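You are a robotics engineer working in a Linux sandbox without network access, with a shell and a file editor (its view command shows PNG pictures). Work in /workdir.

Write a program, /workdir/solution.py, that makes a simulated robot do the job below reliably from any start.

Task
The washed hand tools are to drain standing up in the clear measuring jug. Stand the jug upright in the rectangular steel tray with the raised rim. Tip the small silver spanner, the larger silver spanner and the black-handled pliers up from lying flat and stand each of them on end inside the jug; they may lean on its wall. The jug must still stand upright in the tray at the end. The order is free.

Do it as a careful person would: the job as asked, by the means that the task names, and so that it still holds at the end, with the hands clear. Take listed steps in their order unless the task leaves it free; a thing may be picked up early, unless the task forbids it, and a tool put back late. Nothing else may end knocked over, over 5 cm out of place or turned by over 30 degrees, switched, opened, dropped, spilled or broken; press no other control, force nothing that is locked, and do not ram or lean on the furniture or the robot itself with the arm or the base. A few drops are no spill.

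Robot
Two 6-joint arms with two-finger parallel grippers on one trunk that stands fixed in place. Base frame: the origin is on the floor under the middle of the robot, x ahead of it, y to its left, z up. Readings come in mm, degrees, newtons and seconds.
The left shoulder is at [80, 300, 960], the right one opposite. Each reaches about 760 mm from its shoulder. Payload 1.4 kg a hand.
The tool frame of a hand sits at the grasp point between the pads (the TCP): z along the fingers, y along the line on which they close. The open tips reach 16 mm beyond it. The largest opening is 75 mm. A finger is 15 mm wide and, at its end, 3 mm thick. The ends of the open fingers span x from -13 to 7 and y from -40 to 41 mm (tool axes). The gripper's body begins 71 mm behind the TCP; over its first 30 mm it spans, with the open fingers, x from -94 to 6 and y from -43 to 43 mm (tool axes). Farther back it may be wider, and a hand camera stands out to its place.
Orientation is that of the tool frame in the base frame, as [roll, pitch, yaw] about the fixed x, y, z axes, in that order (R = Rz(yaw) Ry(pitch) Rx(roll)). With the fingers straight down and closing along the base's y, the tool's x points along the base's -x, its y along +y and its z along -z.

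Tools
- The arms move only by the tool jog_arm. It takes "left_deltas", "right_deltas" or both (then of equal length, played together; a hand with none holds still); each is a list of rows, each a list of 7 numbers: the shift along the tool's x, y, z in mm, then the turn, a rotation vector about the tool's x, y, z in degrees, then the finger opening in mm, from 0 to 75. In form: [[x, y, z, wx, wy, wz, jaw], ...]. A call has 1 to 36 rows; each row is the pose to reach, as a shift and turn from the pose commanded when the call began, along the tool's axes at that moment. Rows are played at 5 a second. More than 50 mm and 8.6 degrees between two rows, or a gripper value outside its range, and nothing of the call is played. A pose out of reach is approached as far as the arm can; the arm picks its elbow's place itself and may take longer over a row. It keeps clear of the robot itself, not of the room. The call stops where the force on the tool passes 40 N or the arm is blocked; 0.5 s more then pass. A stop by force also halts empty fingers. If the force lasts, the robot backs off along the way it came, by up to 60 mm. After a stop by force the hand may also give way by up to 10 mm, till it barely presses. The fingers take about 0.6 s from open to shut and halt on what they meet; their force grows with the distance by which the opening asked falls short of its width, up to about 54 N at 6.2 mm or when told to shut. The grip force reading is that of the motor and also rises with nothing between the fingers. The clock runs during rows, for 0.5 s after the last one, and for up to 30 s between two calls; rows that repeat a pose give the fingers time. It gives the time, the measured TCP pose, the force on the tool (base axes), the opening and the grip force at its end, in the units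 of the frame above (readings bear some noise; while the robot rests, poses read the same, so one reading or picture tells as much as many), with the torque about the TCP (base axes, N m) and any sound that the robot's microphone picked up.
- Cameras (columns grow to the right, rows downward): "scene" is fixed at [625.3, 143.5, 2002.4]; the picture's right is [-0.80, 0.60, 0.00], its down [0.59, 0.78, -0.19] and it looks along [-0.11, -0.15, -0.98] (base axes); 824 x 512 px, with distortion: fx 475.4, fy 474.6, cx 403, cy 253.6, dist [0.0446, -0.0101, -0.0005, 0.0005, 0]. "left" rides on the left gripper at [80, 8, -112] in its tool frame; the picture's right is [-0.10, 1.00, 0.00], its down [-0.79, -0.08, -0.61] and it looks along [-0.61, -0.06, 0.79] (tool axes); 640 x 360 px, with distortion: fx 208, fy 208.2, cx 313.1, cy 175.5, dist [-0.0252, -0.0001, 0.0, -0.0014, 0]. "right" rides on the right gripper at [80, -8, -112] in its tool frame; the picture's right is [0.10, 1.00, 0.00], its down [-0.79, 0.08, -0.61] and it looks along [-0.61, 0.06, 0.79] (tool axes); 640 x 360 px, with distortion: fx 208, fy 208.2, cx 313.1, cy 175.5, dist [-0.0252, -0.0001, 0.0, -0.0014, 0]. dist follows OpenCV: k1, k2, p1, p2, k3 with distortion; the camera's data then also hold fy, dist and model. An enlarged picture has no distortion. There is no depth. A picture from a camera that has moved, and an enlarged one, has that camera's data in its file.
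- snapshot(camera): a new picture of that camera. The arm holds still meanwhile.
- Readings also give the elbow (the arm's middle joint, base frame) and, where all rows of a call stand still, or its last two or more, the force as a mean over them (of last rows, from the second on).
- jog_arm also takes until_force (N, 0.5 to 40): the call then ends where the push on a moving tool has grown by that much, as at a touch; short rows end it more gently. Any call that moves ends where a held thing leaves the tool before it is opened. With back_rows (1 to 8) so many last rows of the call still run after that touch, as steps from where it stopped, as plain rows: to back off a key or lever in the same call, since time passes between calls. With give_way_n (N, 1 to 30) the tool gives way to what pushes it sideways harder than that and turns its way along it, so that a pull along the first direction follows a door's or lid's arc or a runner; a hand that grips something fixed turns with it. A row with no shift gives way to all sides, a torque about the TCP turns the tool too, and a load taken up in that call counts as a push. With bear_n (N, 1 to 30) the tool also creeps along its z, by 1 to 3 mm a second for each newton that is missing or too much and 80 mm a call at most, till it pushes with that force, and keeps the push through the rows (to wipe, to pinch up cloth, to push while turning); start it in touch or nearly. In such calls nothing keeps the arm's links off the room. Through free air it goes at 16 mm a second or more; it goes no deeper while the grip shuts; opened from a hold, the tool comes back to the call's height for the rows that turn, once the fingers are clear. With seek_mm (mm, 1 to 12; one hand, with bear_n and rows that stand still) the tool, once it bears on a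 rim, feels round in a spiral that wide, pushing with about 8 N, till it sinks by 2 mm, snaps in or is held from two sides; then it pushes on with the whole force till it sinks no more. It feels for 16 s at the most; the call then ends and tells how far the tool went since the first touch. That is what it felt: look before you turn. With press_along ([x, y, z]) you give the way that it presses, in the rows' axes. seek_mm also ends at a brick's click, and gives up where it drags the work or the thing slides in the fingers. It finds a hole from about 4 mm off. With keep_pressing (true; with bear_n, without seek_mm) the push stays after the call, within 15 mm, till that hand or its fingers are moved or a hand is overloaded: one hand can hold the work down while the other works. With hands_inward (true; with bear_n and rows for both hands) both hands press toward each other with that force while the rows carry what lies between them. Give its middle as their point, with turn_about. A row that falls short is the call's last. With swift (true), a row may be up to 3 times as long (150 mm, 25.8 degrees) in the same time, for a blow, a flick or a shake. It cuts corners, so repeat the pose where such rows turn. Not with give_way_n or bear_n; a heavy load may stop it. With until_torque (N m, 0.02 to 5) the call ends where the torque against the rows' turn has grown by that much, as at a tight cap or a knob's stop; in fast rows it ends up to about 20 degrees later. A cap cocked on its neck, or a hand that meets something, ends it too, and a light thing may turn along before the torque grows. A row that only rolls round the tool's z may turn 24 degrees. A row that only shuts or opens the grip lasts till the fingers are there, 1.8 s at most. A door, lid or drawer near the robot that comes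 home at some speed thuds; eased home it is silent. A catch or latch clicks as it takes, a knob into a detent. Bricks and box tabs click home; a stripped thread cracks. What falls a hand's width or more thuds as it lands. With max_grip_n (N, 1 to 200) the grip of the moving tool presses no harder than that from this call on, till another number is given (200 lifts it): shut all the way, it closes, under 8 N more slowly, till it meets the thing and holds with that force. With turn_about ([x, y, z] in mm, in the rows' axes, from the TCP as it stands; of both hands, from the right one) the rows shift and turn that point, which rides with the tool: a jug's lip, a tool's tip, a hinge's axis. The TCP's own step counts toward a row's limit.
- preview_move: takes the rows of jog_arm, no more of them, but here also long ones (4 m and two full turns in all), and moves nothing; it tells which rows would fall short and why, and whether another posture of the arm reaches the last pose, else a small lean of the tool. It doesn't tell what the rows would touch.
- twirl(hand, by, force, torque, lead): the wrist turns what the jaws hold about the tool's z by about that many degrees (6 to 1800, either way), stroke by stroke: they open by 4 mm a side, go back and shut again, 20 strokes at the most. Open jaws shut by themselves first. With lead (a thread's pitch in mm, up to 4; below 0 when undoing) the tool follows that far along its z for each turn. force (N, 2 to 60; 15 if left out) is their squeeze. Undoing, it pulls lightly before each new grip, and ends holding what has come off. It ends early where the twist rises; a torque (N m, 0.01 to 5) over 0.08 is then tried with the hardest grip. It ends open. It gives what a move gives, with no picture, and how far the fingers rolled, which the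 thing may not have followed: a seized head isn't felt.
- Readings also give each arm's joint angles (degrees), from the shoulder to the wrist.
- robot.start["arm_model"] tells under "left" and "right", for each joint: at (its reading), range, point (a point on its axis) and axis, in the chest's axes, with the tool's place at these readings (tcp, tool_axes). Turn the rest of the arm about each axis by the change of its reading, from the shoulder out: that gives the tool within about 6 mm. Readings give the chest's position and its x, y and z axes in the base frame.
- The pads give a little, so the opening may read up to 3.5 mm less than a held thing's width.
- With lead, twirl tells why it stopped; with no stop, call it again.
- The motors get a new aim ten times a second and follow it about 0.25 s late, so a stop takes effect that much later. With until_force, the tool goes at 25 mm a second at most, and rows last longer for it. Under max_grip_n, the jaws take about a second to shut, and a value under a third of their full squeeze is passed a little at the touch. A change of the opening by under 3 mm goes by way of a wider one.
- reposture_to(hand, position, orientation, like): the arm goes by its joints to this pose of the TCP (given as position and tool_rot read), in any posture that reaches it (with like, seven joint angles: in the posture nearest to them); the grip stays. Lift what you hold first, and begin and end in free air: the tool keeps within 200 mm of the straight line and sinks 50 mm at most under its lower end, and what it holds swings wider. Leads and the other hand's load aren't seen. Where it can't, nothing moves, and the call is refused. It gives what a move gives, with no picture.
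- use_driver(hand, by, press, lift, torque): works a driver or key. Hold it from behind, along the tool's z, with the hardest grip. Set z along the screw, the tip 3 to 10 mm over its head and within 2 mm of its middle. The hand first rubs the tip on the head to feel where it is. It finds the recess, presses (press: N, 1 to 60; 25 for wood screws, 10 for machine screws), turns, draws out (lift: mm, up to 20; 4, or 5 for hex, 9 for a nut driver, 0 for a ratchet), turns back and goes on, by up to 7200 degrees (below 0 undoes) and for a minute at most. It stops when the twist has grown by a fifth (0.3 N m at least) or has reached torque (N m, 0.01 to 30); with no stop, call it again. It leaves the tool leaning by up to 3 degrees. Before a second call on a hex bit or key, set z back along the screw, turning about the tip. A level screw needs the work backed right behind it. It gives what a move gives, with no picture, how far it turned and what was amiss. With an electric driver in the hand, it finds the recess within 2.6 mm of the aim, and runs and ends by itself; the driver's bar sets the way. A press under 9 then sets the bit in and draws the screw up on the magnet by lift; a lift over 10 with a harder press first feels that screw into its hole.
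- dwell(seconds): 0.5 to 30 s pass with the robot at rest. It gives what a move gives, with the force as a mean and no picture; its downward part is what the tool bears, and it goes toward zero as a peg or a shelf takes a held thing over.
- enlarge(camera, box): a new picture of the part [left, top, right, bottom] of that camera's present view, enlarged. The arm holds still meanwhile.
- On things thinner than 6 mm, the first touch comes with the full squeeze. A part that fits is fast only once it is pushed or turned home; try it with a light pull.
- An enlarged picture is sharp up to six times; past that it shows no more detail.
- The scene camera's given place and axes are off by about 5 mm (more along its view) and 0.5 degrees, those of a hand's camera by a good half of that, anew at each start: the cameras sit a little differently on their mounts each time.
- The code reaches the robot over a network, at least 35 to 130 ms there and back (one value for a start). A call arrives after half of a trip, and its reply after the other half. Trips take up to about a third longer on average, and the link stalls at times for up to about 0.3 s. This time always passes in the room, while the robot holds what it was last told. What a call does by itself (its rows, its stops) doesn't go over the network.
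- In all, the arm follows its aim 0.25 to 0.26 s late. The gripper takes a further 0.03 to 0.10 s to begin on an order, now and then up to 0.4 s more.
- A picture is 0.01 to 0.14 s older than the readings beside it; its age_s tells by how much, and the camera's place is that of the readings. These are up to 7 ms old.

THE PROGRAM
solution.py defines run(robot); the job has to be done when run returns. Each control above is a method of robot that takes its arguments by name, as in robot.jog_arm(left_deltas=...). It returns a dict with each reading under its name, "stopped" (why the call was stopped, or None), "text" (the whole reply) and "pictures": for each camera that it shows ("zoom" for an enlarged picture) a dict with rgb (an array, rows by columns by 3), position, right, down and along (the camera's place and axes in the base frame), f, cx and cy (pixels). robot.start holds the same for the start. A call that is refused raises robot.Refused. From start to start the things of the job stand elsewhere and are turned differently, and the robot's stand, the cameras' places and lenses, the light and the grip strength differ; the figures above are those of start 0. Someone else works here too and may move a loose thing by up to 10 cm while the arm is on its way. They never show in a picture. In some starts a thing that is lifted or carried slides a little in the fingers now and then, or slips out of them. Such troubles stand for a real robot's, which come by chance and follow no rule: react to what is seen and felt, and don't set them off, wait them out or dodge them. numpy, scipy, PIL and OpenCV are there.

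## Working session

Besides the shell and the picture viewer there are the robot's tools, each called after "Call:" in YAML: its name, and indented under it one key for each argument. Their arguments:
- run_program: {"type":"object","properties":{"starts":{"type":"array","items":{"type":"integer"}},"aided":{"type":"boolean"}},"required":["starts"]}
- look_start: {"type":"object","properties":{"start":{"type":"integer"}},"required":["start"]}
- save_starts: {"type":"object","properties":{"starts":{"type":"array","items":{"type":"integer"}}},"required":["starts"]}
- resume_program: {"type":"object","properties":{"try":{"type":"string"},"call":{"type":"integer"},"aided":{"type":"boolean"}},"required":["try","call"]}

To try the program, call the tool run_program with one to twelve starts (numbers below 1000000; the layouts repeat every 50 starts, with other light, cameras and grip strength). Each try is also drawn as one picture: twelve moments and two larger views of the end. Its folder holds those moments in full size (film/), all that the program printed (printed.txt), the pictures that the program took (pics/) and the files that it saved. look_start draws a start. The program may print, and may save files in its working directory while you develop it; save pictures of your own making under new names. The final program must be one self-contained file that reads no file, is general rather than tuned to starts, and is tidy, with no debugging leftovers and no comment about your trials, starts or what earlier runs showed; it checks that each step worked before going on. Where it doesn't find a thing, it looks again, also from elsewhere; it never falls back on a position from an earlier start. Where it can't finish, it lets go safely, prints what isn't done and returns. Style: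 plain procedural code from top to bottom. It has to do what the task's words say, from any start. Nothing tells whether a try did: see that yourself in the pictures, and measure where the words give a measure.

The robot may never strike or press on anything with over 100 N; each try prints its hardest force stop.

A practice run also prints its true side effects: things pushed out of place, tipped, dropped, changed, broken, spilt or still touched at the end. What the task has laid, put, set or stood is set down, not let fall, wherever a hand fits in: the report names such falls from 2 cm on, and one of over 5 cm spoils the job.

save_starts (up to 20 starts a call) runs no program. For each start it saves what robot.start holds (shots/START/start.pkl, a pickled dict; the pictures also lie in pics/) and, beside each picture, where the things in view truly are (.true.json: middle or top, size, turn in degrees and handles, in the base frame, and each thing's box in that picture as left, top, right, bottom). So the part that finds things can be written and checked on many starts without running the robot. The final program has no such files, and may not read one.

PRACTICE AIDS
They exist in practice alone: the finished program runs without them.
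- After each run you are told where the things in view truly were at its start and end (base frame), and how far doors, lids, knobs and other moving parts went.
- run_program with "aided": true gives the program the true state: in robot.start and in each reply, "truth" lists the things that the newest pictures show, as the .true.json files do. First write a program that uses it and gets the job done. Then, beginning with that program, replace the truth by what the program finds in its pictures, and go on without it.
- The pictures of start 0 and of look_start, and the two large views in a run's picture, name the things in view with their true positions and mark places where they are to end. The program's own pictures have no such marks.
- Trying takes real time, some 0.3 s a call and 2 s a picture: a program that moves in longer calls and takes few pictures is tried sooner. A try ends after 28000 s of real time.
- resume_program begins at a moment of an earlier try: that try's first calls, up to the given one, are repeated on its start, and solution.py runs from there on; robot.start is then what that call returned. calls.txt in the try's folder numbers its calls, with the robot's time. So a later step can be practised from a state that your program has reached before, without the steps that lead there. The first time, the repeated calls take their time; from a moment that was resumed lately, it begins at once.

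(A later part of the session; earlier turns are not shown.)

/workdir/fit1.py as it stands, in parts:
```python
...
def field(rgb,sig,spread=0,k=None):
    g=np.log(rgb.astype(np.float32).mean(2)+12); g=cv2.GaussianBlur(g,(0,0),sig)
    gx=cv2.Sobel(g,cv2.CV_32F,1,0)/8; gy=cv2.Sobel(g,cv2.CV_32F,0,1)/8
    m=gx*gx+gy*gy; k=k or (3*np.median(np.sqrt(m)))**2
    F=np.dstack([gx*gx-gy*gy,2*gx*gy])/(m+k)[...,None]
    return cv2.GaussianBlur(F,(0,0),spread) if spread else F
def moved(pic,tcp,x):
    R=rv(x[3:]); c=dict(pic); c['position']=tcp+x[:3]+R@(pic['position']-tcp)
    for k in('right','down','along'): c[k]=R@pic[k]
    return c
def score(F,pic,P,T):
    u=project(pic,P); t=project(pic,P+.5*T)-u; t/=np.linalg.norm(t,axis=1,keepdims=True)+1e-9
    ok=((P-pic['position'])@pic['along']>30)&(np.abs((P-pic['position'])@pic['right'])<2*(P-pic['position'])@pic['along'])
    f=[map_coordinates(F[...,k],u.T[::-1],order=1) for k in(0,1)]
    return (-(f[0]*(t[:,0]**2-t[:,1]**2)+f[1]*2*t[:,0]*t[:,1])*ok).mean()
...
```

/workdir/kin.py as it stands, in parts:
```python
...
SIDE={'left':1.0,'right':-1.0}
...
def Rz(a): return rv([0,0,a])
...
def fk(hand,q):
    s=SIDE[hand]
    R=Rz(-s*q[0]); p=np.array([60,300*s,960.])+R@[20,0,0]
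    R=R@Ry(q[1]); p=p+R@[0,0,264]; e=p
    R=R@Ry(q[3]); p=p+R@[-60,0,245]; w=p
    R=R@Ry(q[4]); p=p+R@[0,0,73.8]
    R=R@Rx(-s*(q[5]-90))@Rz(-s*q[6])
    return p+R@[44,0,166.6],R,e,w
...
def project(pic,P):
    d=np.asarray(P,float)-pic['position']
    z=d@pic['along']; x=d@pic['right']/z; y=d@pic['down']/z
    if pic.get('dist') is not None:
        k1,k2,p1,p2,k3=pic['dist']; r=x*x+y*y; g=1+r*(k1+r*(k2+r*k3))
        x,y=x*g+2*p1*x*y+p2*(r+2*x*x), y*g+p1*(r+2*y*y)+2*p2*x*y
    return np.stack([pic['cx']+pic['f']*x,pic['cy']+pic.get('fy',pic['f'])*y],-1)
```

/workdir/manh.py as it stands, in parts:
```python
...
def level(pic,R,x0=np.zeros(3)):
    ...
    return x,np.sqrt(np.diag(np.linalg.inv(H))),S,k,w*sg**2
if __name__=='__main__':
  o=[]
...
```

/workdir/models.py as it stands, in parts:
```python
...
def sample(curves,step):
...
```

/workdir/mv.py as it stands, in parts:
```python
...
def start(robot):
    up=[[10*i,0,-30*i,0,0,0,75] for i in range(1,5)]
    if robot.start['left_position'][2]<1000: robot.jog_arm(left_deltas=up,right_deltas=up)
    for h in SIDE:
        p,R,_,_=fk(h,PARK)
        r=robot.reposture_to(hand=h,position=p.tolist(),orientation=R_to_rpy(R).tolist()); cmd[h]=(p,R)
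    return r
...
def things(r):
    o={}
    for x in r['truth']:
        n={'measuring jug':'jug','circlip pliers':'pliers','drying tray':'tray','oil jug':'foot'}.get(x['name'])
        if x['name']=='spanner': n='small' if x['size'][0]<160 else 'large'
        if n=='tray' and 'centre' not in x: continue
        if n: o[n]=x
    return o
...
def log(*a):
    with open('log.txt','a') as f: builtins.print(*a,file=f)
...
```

```bash
cd /workdir; cat > fit2.py <<'E'
from manh import *
rng=np.random.default_rng(0); out={}
for s in (54,66,11):
    d=pickle.load(open(f'runs/009_start{s}/data.pkl','rb')); TT=d['truth']
    P=[];T=[]
    for k,M in (('tray',TRAY),('small',SMALL),('large',LARGE)):
        p,t=sample(M,4); R=Rz(TT[k]['yaw']); P.append(p@R.T+[*TT[k]['centre'][:2],900]); T.append(t@R.T)
    P=np.vstack(P);T=np.vstack(T)
    for v in d['views']:
        pic=v['pic']; tcp=v['meas'][0]
        w,sd,*_=level(pic,v['meas'][1])
        Fs=[field(pic['rgb'],1,3),field(pic['rgb'],1,1.2),field(pic['rgb'],.8,0)]
        X=rng.normal(size=(500,3))*9; sc=np.array([score(Fs[0],moved(pic,tcp,np.r_[x,w]),P,T) for x in X]); best=[]
        for x in X[np.argsort(-sc)[:3]]:
            for G in Fs:
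                r=minimize(lambda y:-score(G,moved(pic,tcp,np.r_[y,w]),P,T)+1e-5*y@y,x,method='Powell',options=dict(xtol=.05,ftol=1e-3)); x=r.x
            best.append((r.fun,x))
        f,x=min(best,key=lambda b:b[0]); v['x']=np.r_[x,w]; v['sd']=sd; v['f']=-f
    out[s]=d
pickle.dump(out,open('fit2.pkl','wb'))
E
time python3 fit2.py; cat > fit3.py <<'E'
from dev import *
from scipy.optimize import least_squares
out=pickle.load(open('fit2.pkl','rb')); I=[0,1,3,4,5,6]
for s,d in out.items():
  for h in SIDE:
    V=[v for v in d['views'] if v['hand']==h]
    def res(x):
        E=[]
        for v in V:
            q=np.array(v['q']); p0,R0,_,_=fk(h,q); q=q.copy(); q[I]+=x[:6]; p,R,_,_=fk(h,q)
            E.append(np.r_[v['x'][:3]-(p-p0)-R@x[6:9]-x[9:12],v['x'][3:]-Rot.from_matrix(R@R0.T).as_rotvec(degrees=True)])
        return np.array(E)
    r=least_squares(lambda x:np.r_[(res(x)/[2,2,2,.4,.4,.4]).ravel(),x[:6]/3,x[6:9]/2.5,x[9:]/1],np.zeros(12),loss='soft_l1')
    E=res(r.x); X=np.array([v['x'] for v in V])
    print(s,h,'dq',r.x[:6],'cam',r.x[6:9],'base',r.x[9:],'| raw med',np.median(abs(X),0),'res med',np.median(abs(E),0),'max',abs(E).max(0))
    if s==54 and h=='left':
        for v,e in zip(V,E): print('   ',np.array(v['q'])[I].round(),v['x'],e,round(v['f'],2))
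E
python3 fit3.py
```

```text
54 left dq [-0.1 -1.8  2.2 -2.2 -0.4  1.6] cam [ 0.1  2.1 -3.3] base [-0.7 -0.8 -0.1] | raw med [5.3 3.5 8.1 1.2 1.  2.7] res med [1.8 3.5 2.8 0.7 0.5 2. ] max [18.8 19.4 23.9  4.3  3.5  5.3]
    [ 20.  10.  66.  78. 103.  18.] [ -1.2 -10.4   1.7  -1.6  -0.4   2.6] [ 1.4 -9.7 -2.9  0.1  1.3  1.3] 0.45
    [24. 25. 67. 54. 73.  4.] [ -4.1  -3.3 -16.7  -5.9  -2.2   5. ] [ -1.9  -4.7 -23.9  -4.3  -1.4   3.9] 0.25
    [31. 38. 49. 62. 87. 85.] [-14.5  -0.1  10.9  -1.   -4.4   4. ] [-11.8  -0.3   1.2   0.8  -3.5   2.8] 0.22
    [ 1. 36. 48. 76. 49. 83.] [-21.1   0.7  10.4  -0.6  -1.4   4. ] [-17.5  -0.6   2.8   0.1  -0.6   2.9] 0.29
    [-1. 29. 52. 77. 74. 14.] [  0.2 -19.   -4.1  -1.3  -0.9   3. ] [  1.8 -19.4 -10.8  -0.4   0.5   1.7] 0.37
    [10. 52. 33. 76. 54. 59.] [ 1.   5.  11.3 -0.2 -0.8  4. ] [1.9 3.6 2.4 0.7 0.  2.9] 0.33
    [  24.   23.   86.   19.   56. -109.] [-7.2  2.7  8.2 -0.6 -0.2  2.9] [-1.8 -0.1 -2.   0.9  0.1  2.3] 0.24
    [30. 27. 52. 61. 92. 93.] [-16.9  -4.1  14.9  -0.3  -2.5   3.6] [-12.6  -4.6   5.7   1.8  -1.5   2.6] 0.25
    [ 19.   6.  95.  28.  67. -56.] [-16.5  -5.6   8.4  -0.8  -0.7   3. ] [-11.8  -7.5   1.5   0.9   0.    2.3] 0.33
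    [  9.   0. 115.  26.  65.  74.] [ 5.8  3.8 -6.1 -2.8 -0.8 -1.1] [ 12.5   2.5 -10.3  -1.5   0.2  -2. ] 0.54
    [ 2. 35. 54. 70. 52. 12.] [ 4.3 -3.7 -5.8 -2.6 -1.7  1.9] [  6.   -5.3 -12.2  -1.8  -0.8   0.8] 0.41
    [ -7.   5.  99.  29.  70. -17.] [-4.8  3.3  5.8 -1.1 -1.2 -0.7] [ 0.4  3.3  0.2  0.   0.2 -1.5] 0.45
    [12. 25. 76. 50. 70. -2.] [-1.4  6.6  5.8 -1.3 -1.  -0.4] [ 0.9  5.5 -0.8 -0.   0.  -1.6] 0.61
    [ 11.   4.  99.  40.  72. -65.] [-2.6  2.9 10.  -1.3 -0.1 -1. ] [ 0.9  2.2  4.2  0.1  1.  -2. ] 0.47
    [   3.    7.  113.   10.   46. -107.] [-6.9  1.7  8.1 -0.9 -1.  -1.3] [ 0.   0.4  0.6  0.2 -0.3 -1.8] 0.51
    [-8. 30. 67. 58. 66. -8.] [-20.8  -0.7  13.2  -1.2  -2.    6.5] [-18.8  -1.4   6.4  -0.5  -0.7   5.3] 0.34
    [ -4.  16.  94.  40.  50. -70.] [-2.   5.6  8.1 -1.6 -1.1 -0.3] [ 1.3  4.7  1.7 -0.7 -0.2 -1.2] 0.41
    [ 22.   6. 110.  13. 133. 109.] [-8.3 -0.7  1.8 -0.6 -0.6 -0.9] [-0.5  0.3 -3.5  1.5  1.7 -1.4] 0.25
54 right dq [-1.4  0.4 -1.1  4.2 -3.7 -0.7] cam [ 2.4 -1.4  1. ] base [ 4.5 -2.1  0.3] | raw med [5.9 8.6 7.6 0.9 4.1 3.1] res med [3.5 3.3 5.2 0.4 0.5 1.6] max [19.9 17.5 21.6  1.9  2.3  4.2]
66 left dq [-0.4 -0.8  0.8 -3.8 -1.5 -1.6] cam [ 1.4 -0.7 -1.6] base [-11.6   0.2   0.4] | raw med [4.8 4.6 7.7 1.  4.2 1.4] res med [3.1 2.3 2.9 0.4 0.3 0.5] max [11.5 10.5 17.2  3.6  3.   5.5]
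66 right dq [ 0.7 -1.6  2.3 -3.   0.8  0.1] cam [1.6 2.1 0.4] base [-0.7  0.2  0.2] | raw med [4.1 3.5 2.7 0.8 2.3 0.2] res med [1.3 1.7 2.  0.2 0.3 0.3] max [46.2  8.7 24.1  3.5  8.   2.8]
11 left dq [ 0.8  0.1  0.1  1.6  2.6 -4.9] cam [-6.9  3.8  0.5] base [ 1.9 -6.4  0. ] | raw med [4.2 5.9 3.1 4.6 1.3 3.9] res med [2.7 1.9 1.4 0.4 0.3 0.3] max [ 5.5 13.6 20.3  3.8  2.8  4.1]
11 right dq [ 1.   0.7 -0.3  0.   2.6 -1.3] cam [ 1.5 -0.3  0.1] base [0.6 0.4 0.4] | raw med [4.7 2.6 6.7 2.5 1.5 0.6] res med [1.9 1.1 1.2 0.4 0.2 0.2] max [20.8 10.4 20.9  2.4  5.3  0.5]
real	0m21.860s
user	0m21.721s
sys	0m0.312s
```

```bash
cd /workdir; mkdir -p src
cat > src/p1.py <<'E'
"""Stand the measuring jug in the tray, then stand two spanners and the pliers in the jug.

Lengths are in mm and angles in degrees. A pose is a pair (position, rotation matrix) in the
base frame; the place of a thing on the bench is (x, y, yaw).
"""
import cv2
import numpy as np
from scipy.fft import fft2, ifft2, next_fast_len
from scipy.ndimage import map_coordinates
from scipy.optimize import least_squares, minimize
from scipy.spatial import cKDTree
from scipy.spatial.transform import Rotation

BENCH = 900.0
UP = np.array([0.0, 0.0, 1.0])
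SIDE = {"left": 1.0, "right": -1.0}


# ---------------------------------------------------------------- geometry

def unit(v):
    v = np.asarray(v, float)
    return v / (np.linalg.norm(v, axis=-1, keepdims=True) + 1e-12)


def wrap(angle):
    return (angle + 180) % 360 - 180


def azimuth(v):
    return np.degrees(np.arctan2(v[1], v[0]))


def turn(vector):
    return Rotation.from_rotvec(vector, degrees=True).as_matrix()


def turn_vector(R):
    return Rotation.from_matrix(R).as_rotvec(degrees=True)


def rot_x(angle):
    c, s = np.cos(np.radians(angle)), np.sin(np.radians(angle))
    return np.array([[1, 0, 0], [0, c, -s], [0, s, c]])


def rot_y(angle):
    c, s = np.cos(np.radians(angle)), np.sin(np.radians(angle))
    return np.array([[c, 0, s], [0, 1, 0], [-s, 0, c]])


def rot_z(angle):
    c, s = np.cos(np.radians(angle)), np.sin(np.radians(angle))
    return np.array([[c, -s, 0], [s, c, 0], [0, 0, 1]])


def on_bench(place):
    return np.array([place[0], place[1], BENCH]), rot_z(place[2])


def apply(pose, points):
    return np.asarray(points, float) @ pose[1].T + pose[0]


def chain(a, b):
    return a[0] + a[1] @ b[0], a[1] @ b[1]


def inverse(pose):
    return -pose[1].T @ pose[0], pose[1].T


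def shifted(pose, shift):
    return pose[0] + shift, pose[1]


# ---------------------------------------------------------------- shapes of the things

JUG_HEIGHT, JUG_RIM, JUG_BASE = 145.0, 59.0, 49.7
TRAY_HALF, TRAY_HEIGHT = np.array([119.0, 89.0]), 18.0


def arc(x, y, radius, z, start=0, end=360):
    a = np.radians(np.linspace(start, end, max(6, int(abs(end - start) / 6))))
    return np.c_[x + radius * np.cos(a), y + radius * np.sin(a), np.full(len(a), z)]


def polyline(points, z):
    return np.c_[np.array(points, float), np.full(len(points), z)]


def outline(curves, step=2.0):
    """Evenly spaced points, their tangents and their weights along (curve, weight) pairs."""
    points, tangents, weights = [], [], []
    for curve, weight in curves:
        run = np.r_[0, np.cumsum(np.linalg.norm(np.diff(curve, axis=0), axis=1))]
        count = max(1, round(run[-1] / step))
        at = (np.arange(count) + 0.5) * run[-1] / count
        behind, ahead = (np.stack([np.interp(at + d, run, c) for c in curve.T], 1) for d in (-0.3, 0.3))
        points.append((behind + ahead) / 2)
        tangents.append(unit(ahead - behind))
        weights.append(np.full(count, float(weight)))
    return np.vstack(points), np.vstack(tangents), np.concatenate(weights)


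def spanner_outline(ring, ring_out, ring_in, head, head_out, gap, half_widths, z):
    xs = [ring + 0.85 * ring_out, ring + ring_out + 8, head - head_out - 20, head - head_out - 8,
          head - 0.78 * head_out]
    mouth = np.degrees(np.arcsin(gap / head_out))
    curves = [(arc(ring, 0, ring_out, z + 1, 38, 322), 1), (arc(ring, 0, ring_in, z + 3), 1),
              (arc(head, 0, head_out, z, 15 + mouth, 140), 1), (arc(head, 0, head_out, z, 15 - mouth, -140), 1)]
    for s in (1, -1):
        jaw = polyline([[-1, s * gap], [0.85 * head_out, s * gap]], z + 1) @ rot_z(15).T + [head, 0, 0]
        curves += [(polyline(np.c_[xs, s * np.array(half_widths)], z), 0.5), (jaw, 1)]
    return outline(curves)


HANDLE_A = np.array([[-88, 38.7], [-70, 38.7], [-60, 38.1], [-50, 36.1], [-40, 32.8], [-20, 24.3],
                     [0, 15.2], [13.5, 8.9]])
HANDLE_B = np.array([[-92.5, -12.3], [-80, -15.1], [-70, -17.1], [-60, -18.1], [-50, -18.2], [-40, -17.7],
                     [-20, -15.2], [0, -11.6], [13, -9.2]])


def pliers_outline():
    curves = [(arc(38.2, 0, 8.4, 9), 1)]
    for middle in (HANDLE_A, HANDLE_B):
        across = 5 * unit(np.gradient(middle, axis=0)) @ [[0, 1], [-1, 0]]
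        one, other = middle + across, middle - across
        curves += [(polyline(one, 6), 0.7), (polyline(other, 6), 0.7),
                   (polyline([one[0], other[0]], 6), 2), (polyline([one[-1], other[-1]], 7), 1)]
    for edge in ([[14.4, 10.4], [30, 5]], [[12, 4.7], [22, 0.5]], [[12, -5.2], [30, 3.5]],
                 [[15, -10.9], [31, -5]], [[44, 7], [49.5, 8.4], [80, 4.7]], [[44, -7.4], [49.5, -7.9], [78, -4.5]],
                 [[80, 3.1], [87, 3.2]], [[78.5, -3], [86, -3.2]], [[55, 0], [78, 0]]):
        curves.append((polyline(edge, 7), 1))
    return outline(curves)


def tray_outline():
    corners = [arc(*(signs * (TRAY_HALF - 12)), 12, TRAY_HEIGHT - 1, 90 * i, 90 * i + 90)
               for i, signs in enumerate(np.array([[1, 1], [-1, 1], [-1, -1], [1, -1]]))]
    return outline([(np.vstack(corners + [corners[0][:1]]), 1)], 5)


def jug_outline(eye=None):
    """The jug's edges, its handle toward +x; with the eye's place in its frame, also its flanks."""
    spout = [[-41.7, 41.7], [-56, 23.5], [-67, 9.5], [-71, 3], [-71, -3], [-67, -9.5], [-56, -23.5], [-41.7, -41.7]]
    curves = [(arc(0, 0, JUG_RIM, JUG_HEIGHT - 1, -135, 135), 1), (polyline(spout, JUG_HEIGHT - 1), 1.5),
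              (arc(0, 0, JUG_BASE, 3), 0.7), (arc(0, 0, 41.5, 2), 0.3)]
    curves += [(polyline([[62, y], [88, y]], 133), 2) for y in (11, -11)]
    if eye is not None:
        bar = np.array([94.0, 0, 0])
        across = unit(np.cross(UP, eye - bar)) * [6.5, 11, 0]
        across = unit(across) * [6.5, 11, 0]
        curves += [(bar + s * across + np.outer([35, 120], UP), 0.5) for s in (1, -1)]
        reach = JUG_BASE + (JUG_RIM - JUG_BASE) * eye[2] / JUG_HEIGHT
        if np.hypot(eye[0], eye[1]) > 1.1 * reach:
            spread = np.degrees(np.arccos(reach / np.hypot(eye[0], eye[1])))
            flank = np.array([[JUG_BASE, 0, 5], [JUG_RIM - 2, 0, 120]])
            curves += [(flank @ rot_z(azimuth(eye) + s * spread).T, 0.5) for s in (1, -1)]
    return outline(curves, 4)


OUTLINES = {
    "small spanner": spanner_outline(-62.3, 8.2, 5.7, 61, 11.5, 5.1, [5.2, 4.5, 5.4, 6.3, 7.4], 3.5),
    "large spanner": spanner_outline(-76.2, 10.8, 7.3, 75, 15, 6.6, [6.9, 6.1, 7.2, 8.3, 9.7], 4.5),
    "pliers": pliers_outline(),
    "tray": tray_outline(),
    "jug": jug_outline(),
}
TOOLS = ("small spanner", "large spanner", "pliers")


def shape_of(name, flipped=False):
    """The outline of a thing; a flipped tool lies on its other face."""
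    points, tangents, weights = OUTLINES[name]
    mirror = [1, -1 if flipped else 1, 1]
    return points * mirror, tangents * mirror, weights


E
cat > src/p2.py <<'E'
# ---------------------------------------------------------------- pictures

def project(picture, points):
    """Pixel places of points; those behind the camera or far to its side land outside the picture."""
    d = np.asarray(points, float) - picture["position"]
    depth = np.maximum(d @ picture["along"], 1e-3)
    x, y = np.clip(d @ picture["right"] / depth, -2.4, 2.4), np.clip(d @ picture["down"] / depth, -2, 2)
    if "dist" in picture:
        k1, k2, p1, p2, k3 = picture["dist"]
        r = np.minimum(x * x + y * y, 4)
        gain = 1 + r * (k1 + r * (k2 + r * k3))
        x, y = x * gain + 2 * p1 * x * y + p2 * (r + 2 * x * x), y * gain + p1 * (r + 2 * y * y) + 2 * p2 * x * y
    return np.stack([picture["cx"] + picture["f"] * x, picture["cy"] + picture.get("fy", picture["f"]) * y], -1)


def in_picture(picture, pixels, border=3):
    rows, columns = picture["rgb"].shape[:2]
    return ((pixels >= border) & (pixels < [columns - border, rows - border])).all(-1)


def log_grey(picture):
    return np.log(picture["rgb"].astype(np.float32).mean(2) + 12)


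def edge_field(grey, valid=None, blur=1.0):
    """Edge directions as complex numbers of doubled angle, of length 1 at clear edges."""
    grey = cv2.GaussianBlur(grey, (0, 0), blur)
    slope = cv2.Sobel(grey, cv2.CV_32F, 1, 0) + 1j * cv2.Sobel(grey, cv2.CV_32F, 0, 1)
    valid = np.ones(grey.shape, bool) if valid is None else valid
    noise = 2.5 * np.median(np.abs(slope[valid])) + 0.01
    return (-slope ** 2 / (np.abs(slope) ** 2 + noise ** 2) * valid).astype(np.complex64)


def smooth(field, sigma):
    return cv2.GaussianBlur(field.real.copy(), (0, 0), sigma) + 1j * cv2.GaussianBlur(field.imag.copy(), (0, 0), sigma)


def edges(picture, spread):
    """The picture's edge field, spread over so many pixels."""
    cache = picture.setdefault("edges", {})
    if 0 not in cache:
        cache[0] = edge_field(log_grey(picture))
    if spread not in cache:
        cache[spread] = smooth(cache[0], spread)
    return cache[spread]


def match(picture, shape, pose, spread, least_seen=0.6):
    """How well the picture's edges follow the shape at this pose: about 0 by chance, 1 at best."""
    points, tangents, weights = shape
    pixels = project(picture, apply(pose, points))
    step = project(picture, apply(pose, points + 0.3 * tangents)) - pixels
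    seen = in_picture(picture, pixels)
    if "hidden" in picture:
        seen[seen] = ~picture["hidden"][tuple(pixels[seen, ::-1].astype(int).T)]
    direction = np.exp(-2j * np.arctan2(step[seen, 1], step[seen, 0]))
    found = map_coordinates(edges(picture, spread), pixels[seen, ::-1].T, order=1)
    return float((found * direction).real @ weights[seen] / max(weights[seen].sum(), least_seen * weights.sum()))


def best_fit(score, scales, spreads, draws=0, pull=0.002):
    """The parameters near zero, of about these sizes, that give the best score(parameters, spread)."""
    scales = np.array(scales, float)
    starts = np.vstack([np.zeros(len(scales)), np.random.default_rng(0).normal(size=(draws, len(scales)))])
    ranked = sorted(starts, key=lambda s: pull * s @ s - score(s * scales, spreads[0]))
    results = []
    for x in ranked[:3]:
        for spread in spreads:
            simplex = x + np.vstack([np.zeros(len(x)), np.eye(len(x))]) * 0.4 * (spread + 0.5) / (spreads[0] + 0.5)
            result = minimize(lambda s: pull * s @ s - score(s * scales, spread), x, method="Nelder-Mead",
                              options={"initial_simplex": simplex, "xatol": 0.02, "fatol": 1e-3})
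            x = result.x
        results.append((result.fun, x * scales))
    x = min(results, key=lambda r: r[0])[1]
    return x, score(x, spreads[-1])


# ---------------------------------------------------------------- finding things

AREA = np.array([[270.0, -680.0], [830.0, 680.0]])
CELL = 2


def plan_field(pictures, height):
    """The edge field of a level plane over the work area, rows along y and columns along x."""
    xs, ys = (np.arange(low, high) for low, high in AREA.T)
    grid = np.stack([*np.meshgrid(xs, ys), np.full((len(ys), len(xs)), height)], -1)
    total, cover = 0, 1e-6
    for picture in pictures:
        pixels = project(picture, grid).astype(np.float32)
        valid = in_picture(picture, pixels, 5)
        if "hidden" in picture:
            valid &= cv2.remap(picture["hidden"].astype(np.uint8), pixels, None, cv2.INTER_NEAREST) == 0
        if valid.any():
            grey = cv2.remap(log_grey(picture), pixels, None, cv2.INTER_LINEAR, borderMode=cv2.BORDER_REPLICATE)
            total, cover = total + edge_field(grey, valid), cover + valid
    field = smooth(total / cover + np.zeros(grid.shape[:2], np.complex64), 1.2)
    return field[::CELL, ::CELL]


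def search(pictures, name, flipped=False, count=5, fields=None):
    """The places in the work area where the pictures look most like the thing, best first."""
    points, tangents, weights = shape_of(name, flipped)
    fields = {} if fields is None else fields
    layers = np.where(points[:, 2] > 100, JUG_HEIGHT - 3, np.where(points[:, 2] > 15, TRAY_HEIGHT, 4))
    columns, rows = ((AREA[1] - AREA[0]) / CELL).astype(int)
    size = next_fast_len(rows + 40), next_fast_len(columns + 40)
    for layer in set(layers) - set(fields):
        fields[layer] = fft2(plan_field(pictures, BENCH + layer).astype(np.complex64), size)
    best, best_yaw = np.full((rows, columns), -1.0), np.zeros((rows, columns))
    for yaw in np.arange(0, 180 if name == "tray" else 360, 6 if name == "jug" else 3):
        cells = np.round(points @ rot_z(yaw).T / CELL).astype(int)
        directions = np.exp(2j * np.radians(azimuth(tangents.T) + yaw)) * weights / weights.sum()
        spectrum = 0
        for layer in set(layers):
            stamp, part = np.zeros(size, np.complex64), layers == layer
            np.add.at(stamp, (cells[part, 1], cells[part, 0]), directions[part])
            spectrum = spectrum + fields[layer] * fft2(stamp).conj()
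        score = ifft2(spectrum).real[:rows, :columns]
        best_yaw[score > best] = yaw
        best = np.maximum(best, score)
    found = []
    for _ in range(count):
        row, column = np.unravel_index(best.argmax(), best.shape)
        found.append((best[row, column], np.r_[AREA[0] + CELL * np.array([column, row]), best_yaw[row, column]]))
        best[max(row - 5, 0):row + 6, max(column - 5, 0):column + 6] = -1
    return found


def refine(picture, name, place, flipped=False, reach=(2.5, 2.5, 2.0), draws=0):
    """The place near the given one at which the thing fits the picture best, and how well it fits."""
    shape = shape_of(name, flipped)
    if name == "jug":
        shape = jug_outline(apply(inverse(on_bench(place)), picture["position"]))
    x, score = best_fit(lambda x, spread: match(picture, shape, on_bench(place + x), spread),
                        reach, (3, 1), draws)
    return score, place + x


E
cat > build.sh <<'E'
cd /workdir; cat src/p*.py > main.py
E
sh build.sh; cat > t_find.py <<'E'
import sys,glob,pickle,time,numpy as np
from main import *
np.set_printoptions(precision=1,suppress=True,linewidth=200)
N={'small':'small spanner','large':'large spanner','pliers':'pliers','tray':'tray','jug':'jug'}
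def true_place(T,k):
    if k=='jug': return np.r_[np.array(T['jug']['centre'][:2])-14.6*rot_z(T['jug']['yaw'])[:2,0],T['jug']['yaw']]
    p=np.r_[T[k]['centre'][:2],T[k]['yaw']]
    if k=='pliers': p[:2]+=(rot_z(p[2])@[1.5,-19.4,0])[:2]
    return p
if __name__=='__main__':
  for f in sorted(sum([glob.glob(a) for a in sys.argv[1:]],[])):
    d=pickle.load(open(f,'rb')); fields={}; t=time.time(); o=[]
    for k,n in N.items():
        if k not in d['truth']: continue
        c=search(d['tiles'],n,fields=fields); tp=true_place(d['truth'],k)
        good=[i for i,(s,p) in enumerate(c) if np.hypot(*(p-tp)[:2])<28 and (abs(wrap(p[2]-tp[2]))<12 or k=='tray')]
        bad=max([s for s,p in c if np.hypot(*(p-tp)[:2])>28]+[0])
        if not good: o.append(f'{k} MISS {c[0]} {tp}'); continue
        s,p=refine(d[k],n,c[good[0]][1]); e=p-tp; e[2]=wrap(2*e[2])/2
        o.append(f'{k[:2]} #{good[0]} {c[good[0]][0]:.2f}/{bad:.2f} {s:.2f} {e}'.replace('  ',' '))
    print(f.split('/')[1][4:],' | '.join(o),round(time.time()-t,1))
E
python3 t_find.py 'runs/00[69]_*/data.pkl'
```

```text
start0 sm #1 0.50/0.58 0.83 [-2.2 -4.8 -0.1] | la #0 0.58/0.39 0.82 [-1.6 -3.8 0.6] | pl #0 0.64/0.34 0.75 [-0.1 -5.9 -0.2] | tr #0 0.82/0.52 0.85 [ 2.2 -7.5 0.4] | ju #0 0.49/0.28 0.59 [ 3.9 -8.7 0.5] 2.2
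start2 sm #0 0.64/0.61 0.74 [-12.9 -4.7 -2.2] | la #0 0.72/0.36 0.80 [-12.3 -4.1 -0.2] | pl #0 0.58/0.32 0.71 [-12.4 -5.8  0.6] | tr #0 0.75/0.38 0.91 [-12.6 -4.1 -0.4] | ju #0 0.50/0.26 0.66 [-15.2 -3.2 -0.1] 2.1
start9 sm #1 0.56/0.64 0.72 [-10.8 -11.8  0.5] | la #0 0.68/0.40 0.82 [-12.1 -9.6  0.6] | pl #0 0.64/0.33 0.71 [-11.5 -9.7  0. ] | tr #0 0.82/0.46 0.91 [-10.7 -7.8  0.6] | ju #0 0.47/0.32 0.66 [-8.6 -7.1 -0.6] 2.1
start11 sm #1 0.58/0.65 0.71 [ 7.5 -0.3 0.1] | la #0 0.65/0.40 0.69 [ 7.6 -1.  0.9] | pl #0 0.60/0.37 0.72 [ 6.9 1.7 -0.2] | tr #0 0.84/0.44 0.92 [ 6.3 2.1 -0. ] | ju #0 0.51/0.27 0.70 [ 5.1 3.5 -0.3] 2.0
start54 sm #1 0.60/0.65 0.83 [ 5.9 -2.  0.9] | la #0 0.62/0.40 0.72 [ 6.8 -2.6 0.2] | pl #0 0.62/0.33 0.77 [4.6 0.4 0.2] | tr #0 0.73/0.45 0.90 [7. 0.3 0.1] | ju #0 0.46/0.26 0.61 [ 7.9 3.9 -0.5] 1.9
start66 sm #1 0.58/0.63 0.68 [ 4.3 -9.  0.8] | la #0 0.73/0.44 0.70 [ 3.7 -8.3 -0.7] | pl #0 0.61/0.36 0.76 [ 4.6 -9.4 -0.1] | tr #0 0.78/0.38 0.93 [ 5.9 -7.1 -0.1] | ju #0 0.55/0.26 0.66 [ 4.9 -4.4 0.4] 1.9
```

```bash
cd /workdir; cat > src/p3.py <<'E'
# ---------------------------------------------------------------- the arms

JOINT_LOW = np.array([-148.0, -88.0, 20.0, -88.0, 2.0, -118.0])
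JOINT_HIGH = np.array([173.0, 118.0, 175.0, 88.0, 178.0, 118.0])
UPPER_ARM, FOREARM, WRIST, TCP = 264.0, np.array([-60.0, 0, 245.0]), 73.8, np.array([44.0, 0, 166.6])
PARKED = np.array([-70.0, -15.0, 95.0, 70.0, 90.0, 0.0])


def arm_base(hand):
    return np.array([60.0, 300.0 * SIDE[hand], 960.0])


def forward(hand, q):
    """The pose of the hand at these six joint angles."""
    s = SIDE[hand]
    heading = rot_z(-s * q[0])
    R = rot_y(q[1] + q[2] + q[3])
    wrist = [20, 0, 0] + UPPER_ARM * rot_y(q[1])[:, 2] + rot_y(q[1] + q[2]) @ FOREARM + WRIST * R[:, 2]
    R = heading @ R @ rot_x(-s * (q[4] - 90)) @ rot_z(-s * q[5])
    return arm_base(hand) + heading @ wrist + R @ TCP, R


def backward(hand, pose):
    """The joint angles for a pose of the hand, or None where the arm is too short."""
    s = SIDE[hand]
    wrist = pose[0] - pose[1] @ TCP - arm_base(hand)
    heading = azimuth(wrist)
    M = rot_z(-heading) @ pose[1]
    pitch = np.arctan2(M[0, 2], M[2, 2]) % (2 * np.pi)
    out, up = np.hypot(wrist[0], wrist[1]) - 20 - WRIST * np.sin(pitch), wrist[2] - WRIST * np.cos(pitch)
    span, forearm = np.hypot(out, up), np.hypot(FOREARM[0], FOREARM[2])
    if not 100 < span < UPPER_ARM + forearm:
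        return None
    shoulder = np.arctan2(out, up) - np.arccos((span ** 2 + UPPER_ARM ** 2 - forearm ** 2) / (2 * UPPER_ARM * span))
    elbow = (np.arccos((span ** 2 - UPPER_ARM ** 2 - forearm ** 2) / (2 * UPPER_ARM * forearm))
             + np.arctan2(-FOREARM[0], FOREARM[2]))
    rest = np.degrees([shoulder, elbow, pitch - shoulder - elbow, s * np.arcsin(M[1, 2]), -s * np.arctan2(M[1, 0], M[1, 1])])
    return np.r_[-s * heading, rest] + [0, 0, 0, 0, 90, 0]


def new_arm(hand):
    """An arm's state: its calibration, the pose last commanded, the opening and the last reply."""
    return {"hand": hand, "offsets": np.zeros(6), "shift": np.zeros(3), "aim": None, "jaw": 75.0, "reply": None}


def true_pose(arm, q):
    return shifted(forward(arm["hand"], q + arm["offsets"]), arm["shift"])


def joints_for(arm, pose):
    q = backward(arm["hand"], shifted(pose, -arm["shift"]))
    return None if q is None else q - arm["offsets"]


def slack(arm, pose):
    """By how many degrees the tightest joint is short of its end at this pose."""
    q = joints_for(arm, pose)
    return -99.0 if q is None else float(np.minimum(q - JOINT_LOW, JOINT_HIGH - q).min())


def read_pose(arm):
    hand, reply = arm["hand"], arm["reply"]
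    return np.array(reply[hand + "_position"]), Rotation.from_euler("xyz", reply[hand + "_tool_rot"], degrees=True).as_matrix()


def read_joints(arm):
    return np.delete(np.array(arm["reply"][arm["hand"] + "_joint angles"]), 2)


def hand_pose(arm):
    return true_pose(arm, read_joints(arm))


def finger_points(opening, side):
    sections = [(16, -5, 3), (4, -16, 5), (-8, -27, 8), (-20, -38, 11), (-32, -50, 15), (-48, -70, 20),
                (-60, -100, 25), (-70, -100, 25)]
    return np.array([[x, side * (opening / 2 + d), z] for z, back, thickness in sections
                     for x in np.linspace(6.5, back, int((6.5 - back) / 25) + 2) for d in (0, thickness)])


PALM = np.array([[x, y, z] for x in (8, -25, -60, -96) for y in (-43, -20, 0, 20, 43) for z in (-62, -85)], float)
MOTORS = np.vstack([arc(-44, 0, 31, z)[:-1:7] for z in (-115, -150, -195)])
CAMERA = np.array([[x, y, z] for x, z in ((107, -124), (88, -139), (93, -104), (74, -119), (45, -112), (15, -112))
                   for y in (-20, 0, 20)], float)


def hand_points(opening):
    return np.vstack([finger_points(opening, 1), finger_points(opening, -1), PALM, MOTORS, CAMERA])


def hidden_by_hand(picture, pose, opening):
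    """The mask of the pixels that the hand itself covers in a picture."""
    mask = np.zeros(picture["rgb"].shape[:2], np.uint8)
    for part in (finger_points(opening, 1), finger_points(opening, -1), np.vstack([PALM, MOTORS[:9]])):
        cv2.fillConvexPoly(mask, cv2.convexHull(project(picture, apply(pose, part)).astype(np.int32)), 1)
    return cv2.dilate(mask, np.ones((11, 11), np.uint8)) > 0


def moved_picture(picture, motion):
    """The same picture, its camera's pose changed by a rigid motion."""
    axes = {axis: motion[1] @ picture[axis] for axis in ("right", "down", "along")}
    return {**picture, **axes, "position": apply(motion, picture["position"])}


def hand_view(picture, hand, q, opening):
    """A hand camera's picture with the camera given in the tool frame and the hand masked out."""
    view = moved_picture(picture, inverse(forward(hand, q)))
    return {**view, "q": q, "edges": {}, "hidden": hidden_by_hand(view, (np.zeros(3), np.eye(3)), opening)}


# ---------------------------------------------------------------- calibration of a hand

def straight_lines(view):
    """The picture's straight edges, as normals of their planes of sight (tool axes) and lengths."""
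    grey = (255 * (view["rgb"].mean(2) / 255) ** 0.55).astype(np.uint8)
    ends = cv2.createLineSegmentDetector(cv2.LSD_REFINE_STD, 0.8, 0.6, 1.2).detect(grey)[0].reshape(-1, 2, 2)
    lengths = np.linalg.norm(ends[:, 0] - ends[:, 1], axis=1)
    middles = np.clip(ends.mean(1), 0, np.array(grey.shape[::-1]) - 1).astype(int)
    keep = (lengths > 16) & ~view["hidden"][middles[:, 1], middles[:, 0]]
    lens = np.array([[view["f"], 0, view["cx"]], [0, view["fy"], view["cy"]], [0, 0, 1]])
    flat = cv2.undistortPoints(ends[keep].reshape(-1, 1, 2).astype(float), lens, np.array(view["dist"], float))
    rays = flat.reshape(-1, 2, 2) @ np.array([view["right"], view["down"]]) + view["along"]
    return unit(np.cross(rays[:, 0], rays[:, 1])), lengths[keep]


def calibrate_turn(arm, views, tray_yaw):
    """Joint offsets with which the straight edges run along the room's and the tray's axes."""
    directions = np.hstack([np.eye(3), rot_z(tray_yaw)[:, :2]])
    lines = [straight_lines(view) for view in views]
    lengths = np.concatenate([line[1] for line in lines])
    spread = np.array([[0.8, 0, 0, 0], [0, 0.3, 0, 0], [0, 0.3, 0, 0], [0, 2.4, 0, 0], [0, 0, 2.5, 0], [0, 0, 0, 4.0]])

    def score(x, tolerance):
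        normals = np.vstack([line[0] @ forward(arm["hand"], view["q"] + spread @ x)[1].T
                             for view, line in zip(views, lines)])
        miss = np.abs(normals @ directions).min(1) / (0.004 * tolerance + 0.25 / lengths)
        return np.average(np.exp(-0.5 * miss ** 2), weights=np.minimum(lengths, 100))

    x, fit = best_fit(score, np.ones(4), (5, 2.5, 1), draws=600)
    return spread @ x, fit


def calibrate(arm, views, things):
    """Sets the arm's joint offsets and shift so that its views agree with the scene; gives the fit."""
    offsets, turn_fit = calibrate_turn(arm, views, things["tray"]["place"][2])
    parts = [(shape_of(name, thing["flipped"]), on_bench(thing["place"])) for name, thing in things.items()]
    points = np.vstack([apply(pose, shape[0]) for shape, pose in parts])
    tangents = np.vstack([shape[1] @ pose[1].T for shape, pose in parts])
    weights = np.concatenate([shape[2] / shape[2].sum() * (3 if name == "tray" else 1)
                              for name, (shape, _) in zip(things, parts)])
    shapes = []
    for view in views:
        near = np.linalg.norm(points - forward(arm["hand"], view["q"])[0], axis=1) < 350
        shapes.append((points[near], tangents[near], weights[near]))

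    def varied(x):
        return {**arm, "shift": x[:3], "offsets": offsets + [x[3], x[4], x[5], x[6] - x[4] - x[5], x[7], x[8]]}

    def score(x, spread):
        trial = varied(np.r_[x, np.zeros(9 - len(x))])
        return np.mean([match(view, shape, inverse(true_pose(trial, view["q"])), spread)
                        for view, shape in zip(views, shapes)])

    shift, _ = best_fit(score, (10, 10, 5), (5, 2.5), draws=250)
    x, fit = best_fit(lambda x, spread: score(x + np.r_[shift, np.zeros(6)], spread),
                      (5, 5, 3, 0.25, 0.6, 0.6, 0.25, 0.25, 0.25), (2.5, 1))
    arm.update(varied(x + np.r_[shift, np.zeros(6)]))
    return turn_fit, fit


E
sh build.sh; cat > t_cal.py <<'E'
from t_find import *
for f in sorted(glob.glob('runs/009_*/data.pkl')):
    d=pickle.load(open(f,'rb')); th={}
    for k,n in N.items():
        tp=true_place(d['truth'],k); s,p=refine(d[k],n,tp,reach=(8,8,1),draws=400); th[n]={'place':p,'flipped':False}
    for h in SIDE:
        V=[hand_view(v['pic'],h,np.delete(v['q'],2),75) for v in d['views'] if v['hand']==h]
        arms=[]
        for sub in ([range(len(V)),[0,1,2,10,11],[3,4,5,12,13],[6,7,8,14,15]] if h=='left' else [range(len(V)),[0,1,2],[3,4,5],[6,7,8]]):
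            a=new_arm(h); t=time.time(); fit=calibrate(a,[V[i] for i in sub],th); arms.append(a)
            e=np.array([np.r_[true_pose(a,v['q'])[0]-true_pose(arms[0],v['q'])[0],turn_vector(true_pose(a,v['q'])[1]@true_pose(arms[0],v['q'])[1].T)] for v in V])
            print(f[9:16],h,a['offsets'],a['shift'],np.round(fit,2).tolist(),'vs all',abs(e).max(0),round(time.time()-t))
        a=arms[0]; E=[]
        P=[(shape_of(n),on_bench(t['place'])) for n,t in th.items() if n not in('jug','pliers')]
        sh=(np.vstack([apply(p,s[0]) for s,p in P]),np.vstack([s[1]@p[1].T for s,p in P]),np.concatenate([s[2] for s,p in P]))
        for v in V:
            p,R=true_pose(a,v['q'])
            x,s=best_fit(lambda x,sp:match(v,sh,inverse((p+x[:3],turn(x[3:])@R)),sp),(2,2,2,.4,.4,.4),(2.5,1),pull=.003); E.append(x)
        print('   per-view residual rms',np.sqrt(np.mean(np.square(E),0)),'max',np.abs(E).max(0))
E
python3 t_cal.py
```

```text
start11 left [ 0.4  0.   0.2  1.6  2.4 -5.1] [11.4 -4.8 10.6] [0.36, 0.41] vs all [0. 0. 0. 0. 0. 0.] 6
start11 left [ 0.9 -0.1  0.4  1.9  2.8 -5. ] [16.4 -3.3  6.3] [0.37, 0.54] vs all [4.  2.2 4.7 0.5 0.3 0.4] 2
start11 left [ 0.2 -0.1 -0.1  2.2  2.4 -5.3] [12.6 -8.2  9.3] [0.33, 0.43] vs all [1.1 2.8 1.  0.2 0.3 0.1] 2
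start11 left [ 0.1  0.1  0.2  1.8  2.4 -5.4] [11.8 -6.8  8.1] [0.39, 0.43] vs all [1.1 0.5 3.4 0.2 0.3 0.1] 1
   per-view residual rms [3.  3.3 4.7 0.4 0.3 0.3] max [6.8 7.  9.4 0.9 0.7 0.9]
start11 right [ 0.2  0.7 -0.3  0.4  2.4 -2.1] [ 5.7 10.4 -0.7] [0.41, 0.63] vs all [0. 0. 0. 0. 0. 0.] 3
start11 right [ 0.5  0.5 -0.   0.1  2.7 -1.8] [ 7.2  9.9 -2.3] [0.36, 0.73] vs all [1.3 1.2 1.8 0.2 0.3 0.1] 1
start11 right [ 0.   0.1 -0.1  0.9  2.3 -2.2] [ 9.5 11.7 -5.5] [0.41, 0.61] vs all [2.7 2.1 3.3 0.1 0.1 0.1] 1
start11 right [ 0.3  0.1  0.3  0.   2.6 -2. ] [ 4.7  9.2 -3.7] [0.48, 0.6] vs all [2.4 2.1 2.4 0.1 0.4 0.1] 1
   per-view residual rms [1.1 1.7 0.9 0.2 0.1 0.1] max [2.1 3.  1.5 0.4 0.2 0.2]
start54 left [-0.3  0.1  0.2 -1.1 -1.5 -0.1] [0.8 4.2 5.9] [0.37, 0.57] vs all [0. 0. 0. 0. 0. 0.] 6
start54 left [-0.2 -0.2  0.5 -1.3 -1.1  0.1] [1.3 3.8 5.3] [0.39, 0.63] vs all [0.7 1.2 0.9 0.3 0.3 0.2] 2
start54 left [ 0.2  0.3 -0.3 -1.2 -1.1  0.5] [0.3 6.  4.4] [0.33, 0.6] vs all [1.7 2.2 2.  0.4 0.6 0.2] 2
start54 left [-0.1 -0.1  0.  -0.7 -1.6  0.1] [1.9 6.2 5.1] [0.43, 0.62] vs all [1.4 0.9 0.8 0.2 0.3 0.2] 2
   per-view residual rms [1.6 1.7 1.7 0.3 0.3 0.3] max [3.4 4.5 4.  0.8 0.8 0.5]
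start54 right [-0.8  0.9  0.1  3.1 -3.1  0.6] [15.9 -1.9  3.7] [0.41, 0.57] vs all [0. 0. 0. 0. 0. 0.] 3
start54 right [ 0.  -0.1  0.3  3.8 -2.4  1.5] [27.5 -3.5 -0.8] [0.45, 0.64] vs all [7.3 3.4 2.1 0.6 0.7 0.3] 1
start54 right [-0.2  0.9  0.5  2.9 -2.7  0.8] [15.1 -9.9  2.3] [0.37, 0.58] vs all [4.3 7.  4.2 0.5 0.4 0.3] 1
start54 right [-0.5  1.6 -0.1  2.5 -3.3  0.9] [20.1 -6.8  4.6] [0.48, 0.76] vs all [7.  3.  2.4 0.3 0.1 0.3] 1
   per-view residual rms [2.6 2.2 2.3 0.3 0.2 0.2] max [4.  5.4 4.2 0.6 0.4 0.4]
start66 left [-0.6 -0.5  0.1 -3.3 -1.6 -1.1] [-9.9 -7.7 -0.4] [0.35, 0.53] vs all [0. 0. 0. 0. 0. 0.] 5
start66 left [-0.2 -0.2 -0.1 -3.2 -1.2 -0.8] [-9.7 -7.6 -0.6] [0.36, 0.58] vs all [1.6 2.  1.7 0.4 0.3 0.1] 1
start66 left [-0.8 -0.3 -0.  -3.3 -1.6 -1.4] [-11.5  -9.   -0.3] [0.34, 0.52] vs all [1.9 1.2 1.3 0.3 0.2 0.1] 1
start66 left [-0.5 -0.4 -0.1 -3.2 -1.5 -0.8] [-6.8 -8.1 -3. ] [0.39, 0.62] vs all [3.8 1.2 2.6 0.1 0.1 0.2] 1
   per-view residual rms [1.9 2.4 1.8 0.2 0.3 0.2] max [3.3 4.9 3.5 0.6 0.6 0.5]
start66 right [-0.1  0.  -0.2 -1.9  0.3 -0.6] [-2.4 -3.9 -3. ] [0.4, 0.63] vs all [0. 0. 0. 0. 0. 0.] 2
start66 right [ 0.  -0.1 -0.3 -1.8  0.5 -0.8] [-0.1 -1.3 -4.2] [0.45, 0.61] vs all [2.2 2.6 0.3 0.2 0.3 0.2] 1
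start66 right [-0.1  0.  -0.1 -1.9  0.3 -0.9] [-1.3 -3.9 -3.2] [0.43, 0.74] vs all [1.3 0.4 0.7 0.3 0.2 0.3] 1
start66 right [ 0.4  0.2 -0.1 -2.3  0.7 -0.2] [-3.7 -3.5 -2.4] [0.35, 0.65] vs all [2.5 3.5 1.  0.3 0.2 0.1] 1
   per-view residual rms [0.9 1.1 1.2 0.3 0.1 0.3] max [1.5 3.  1.8 0.6 0.2 0.7]
```

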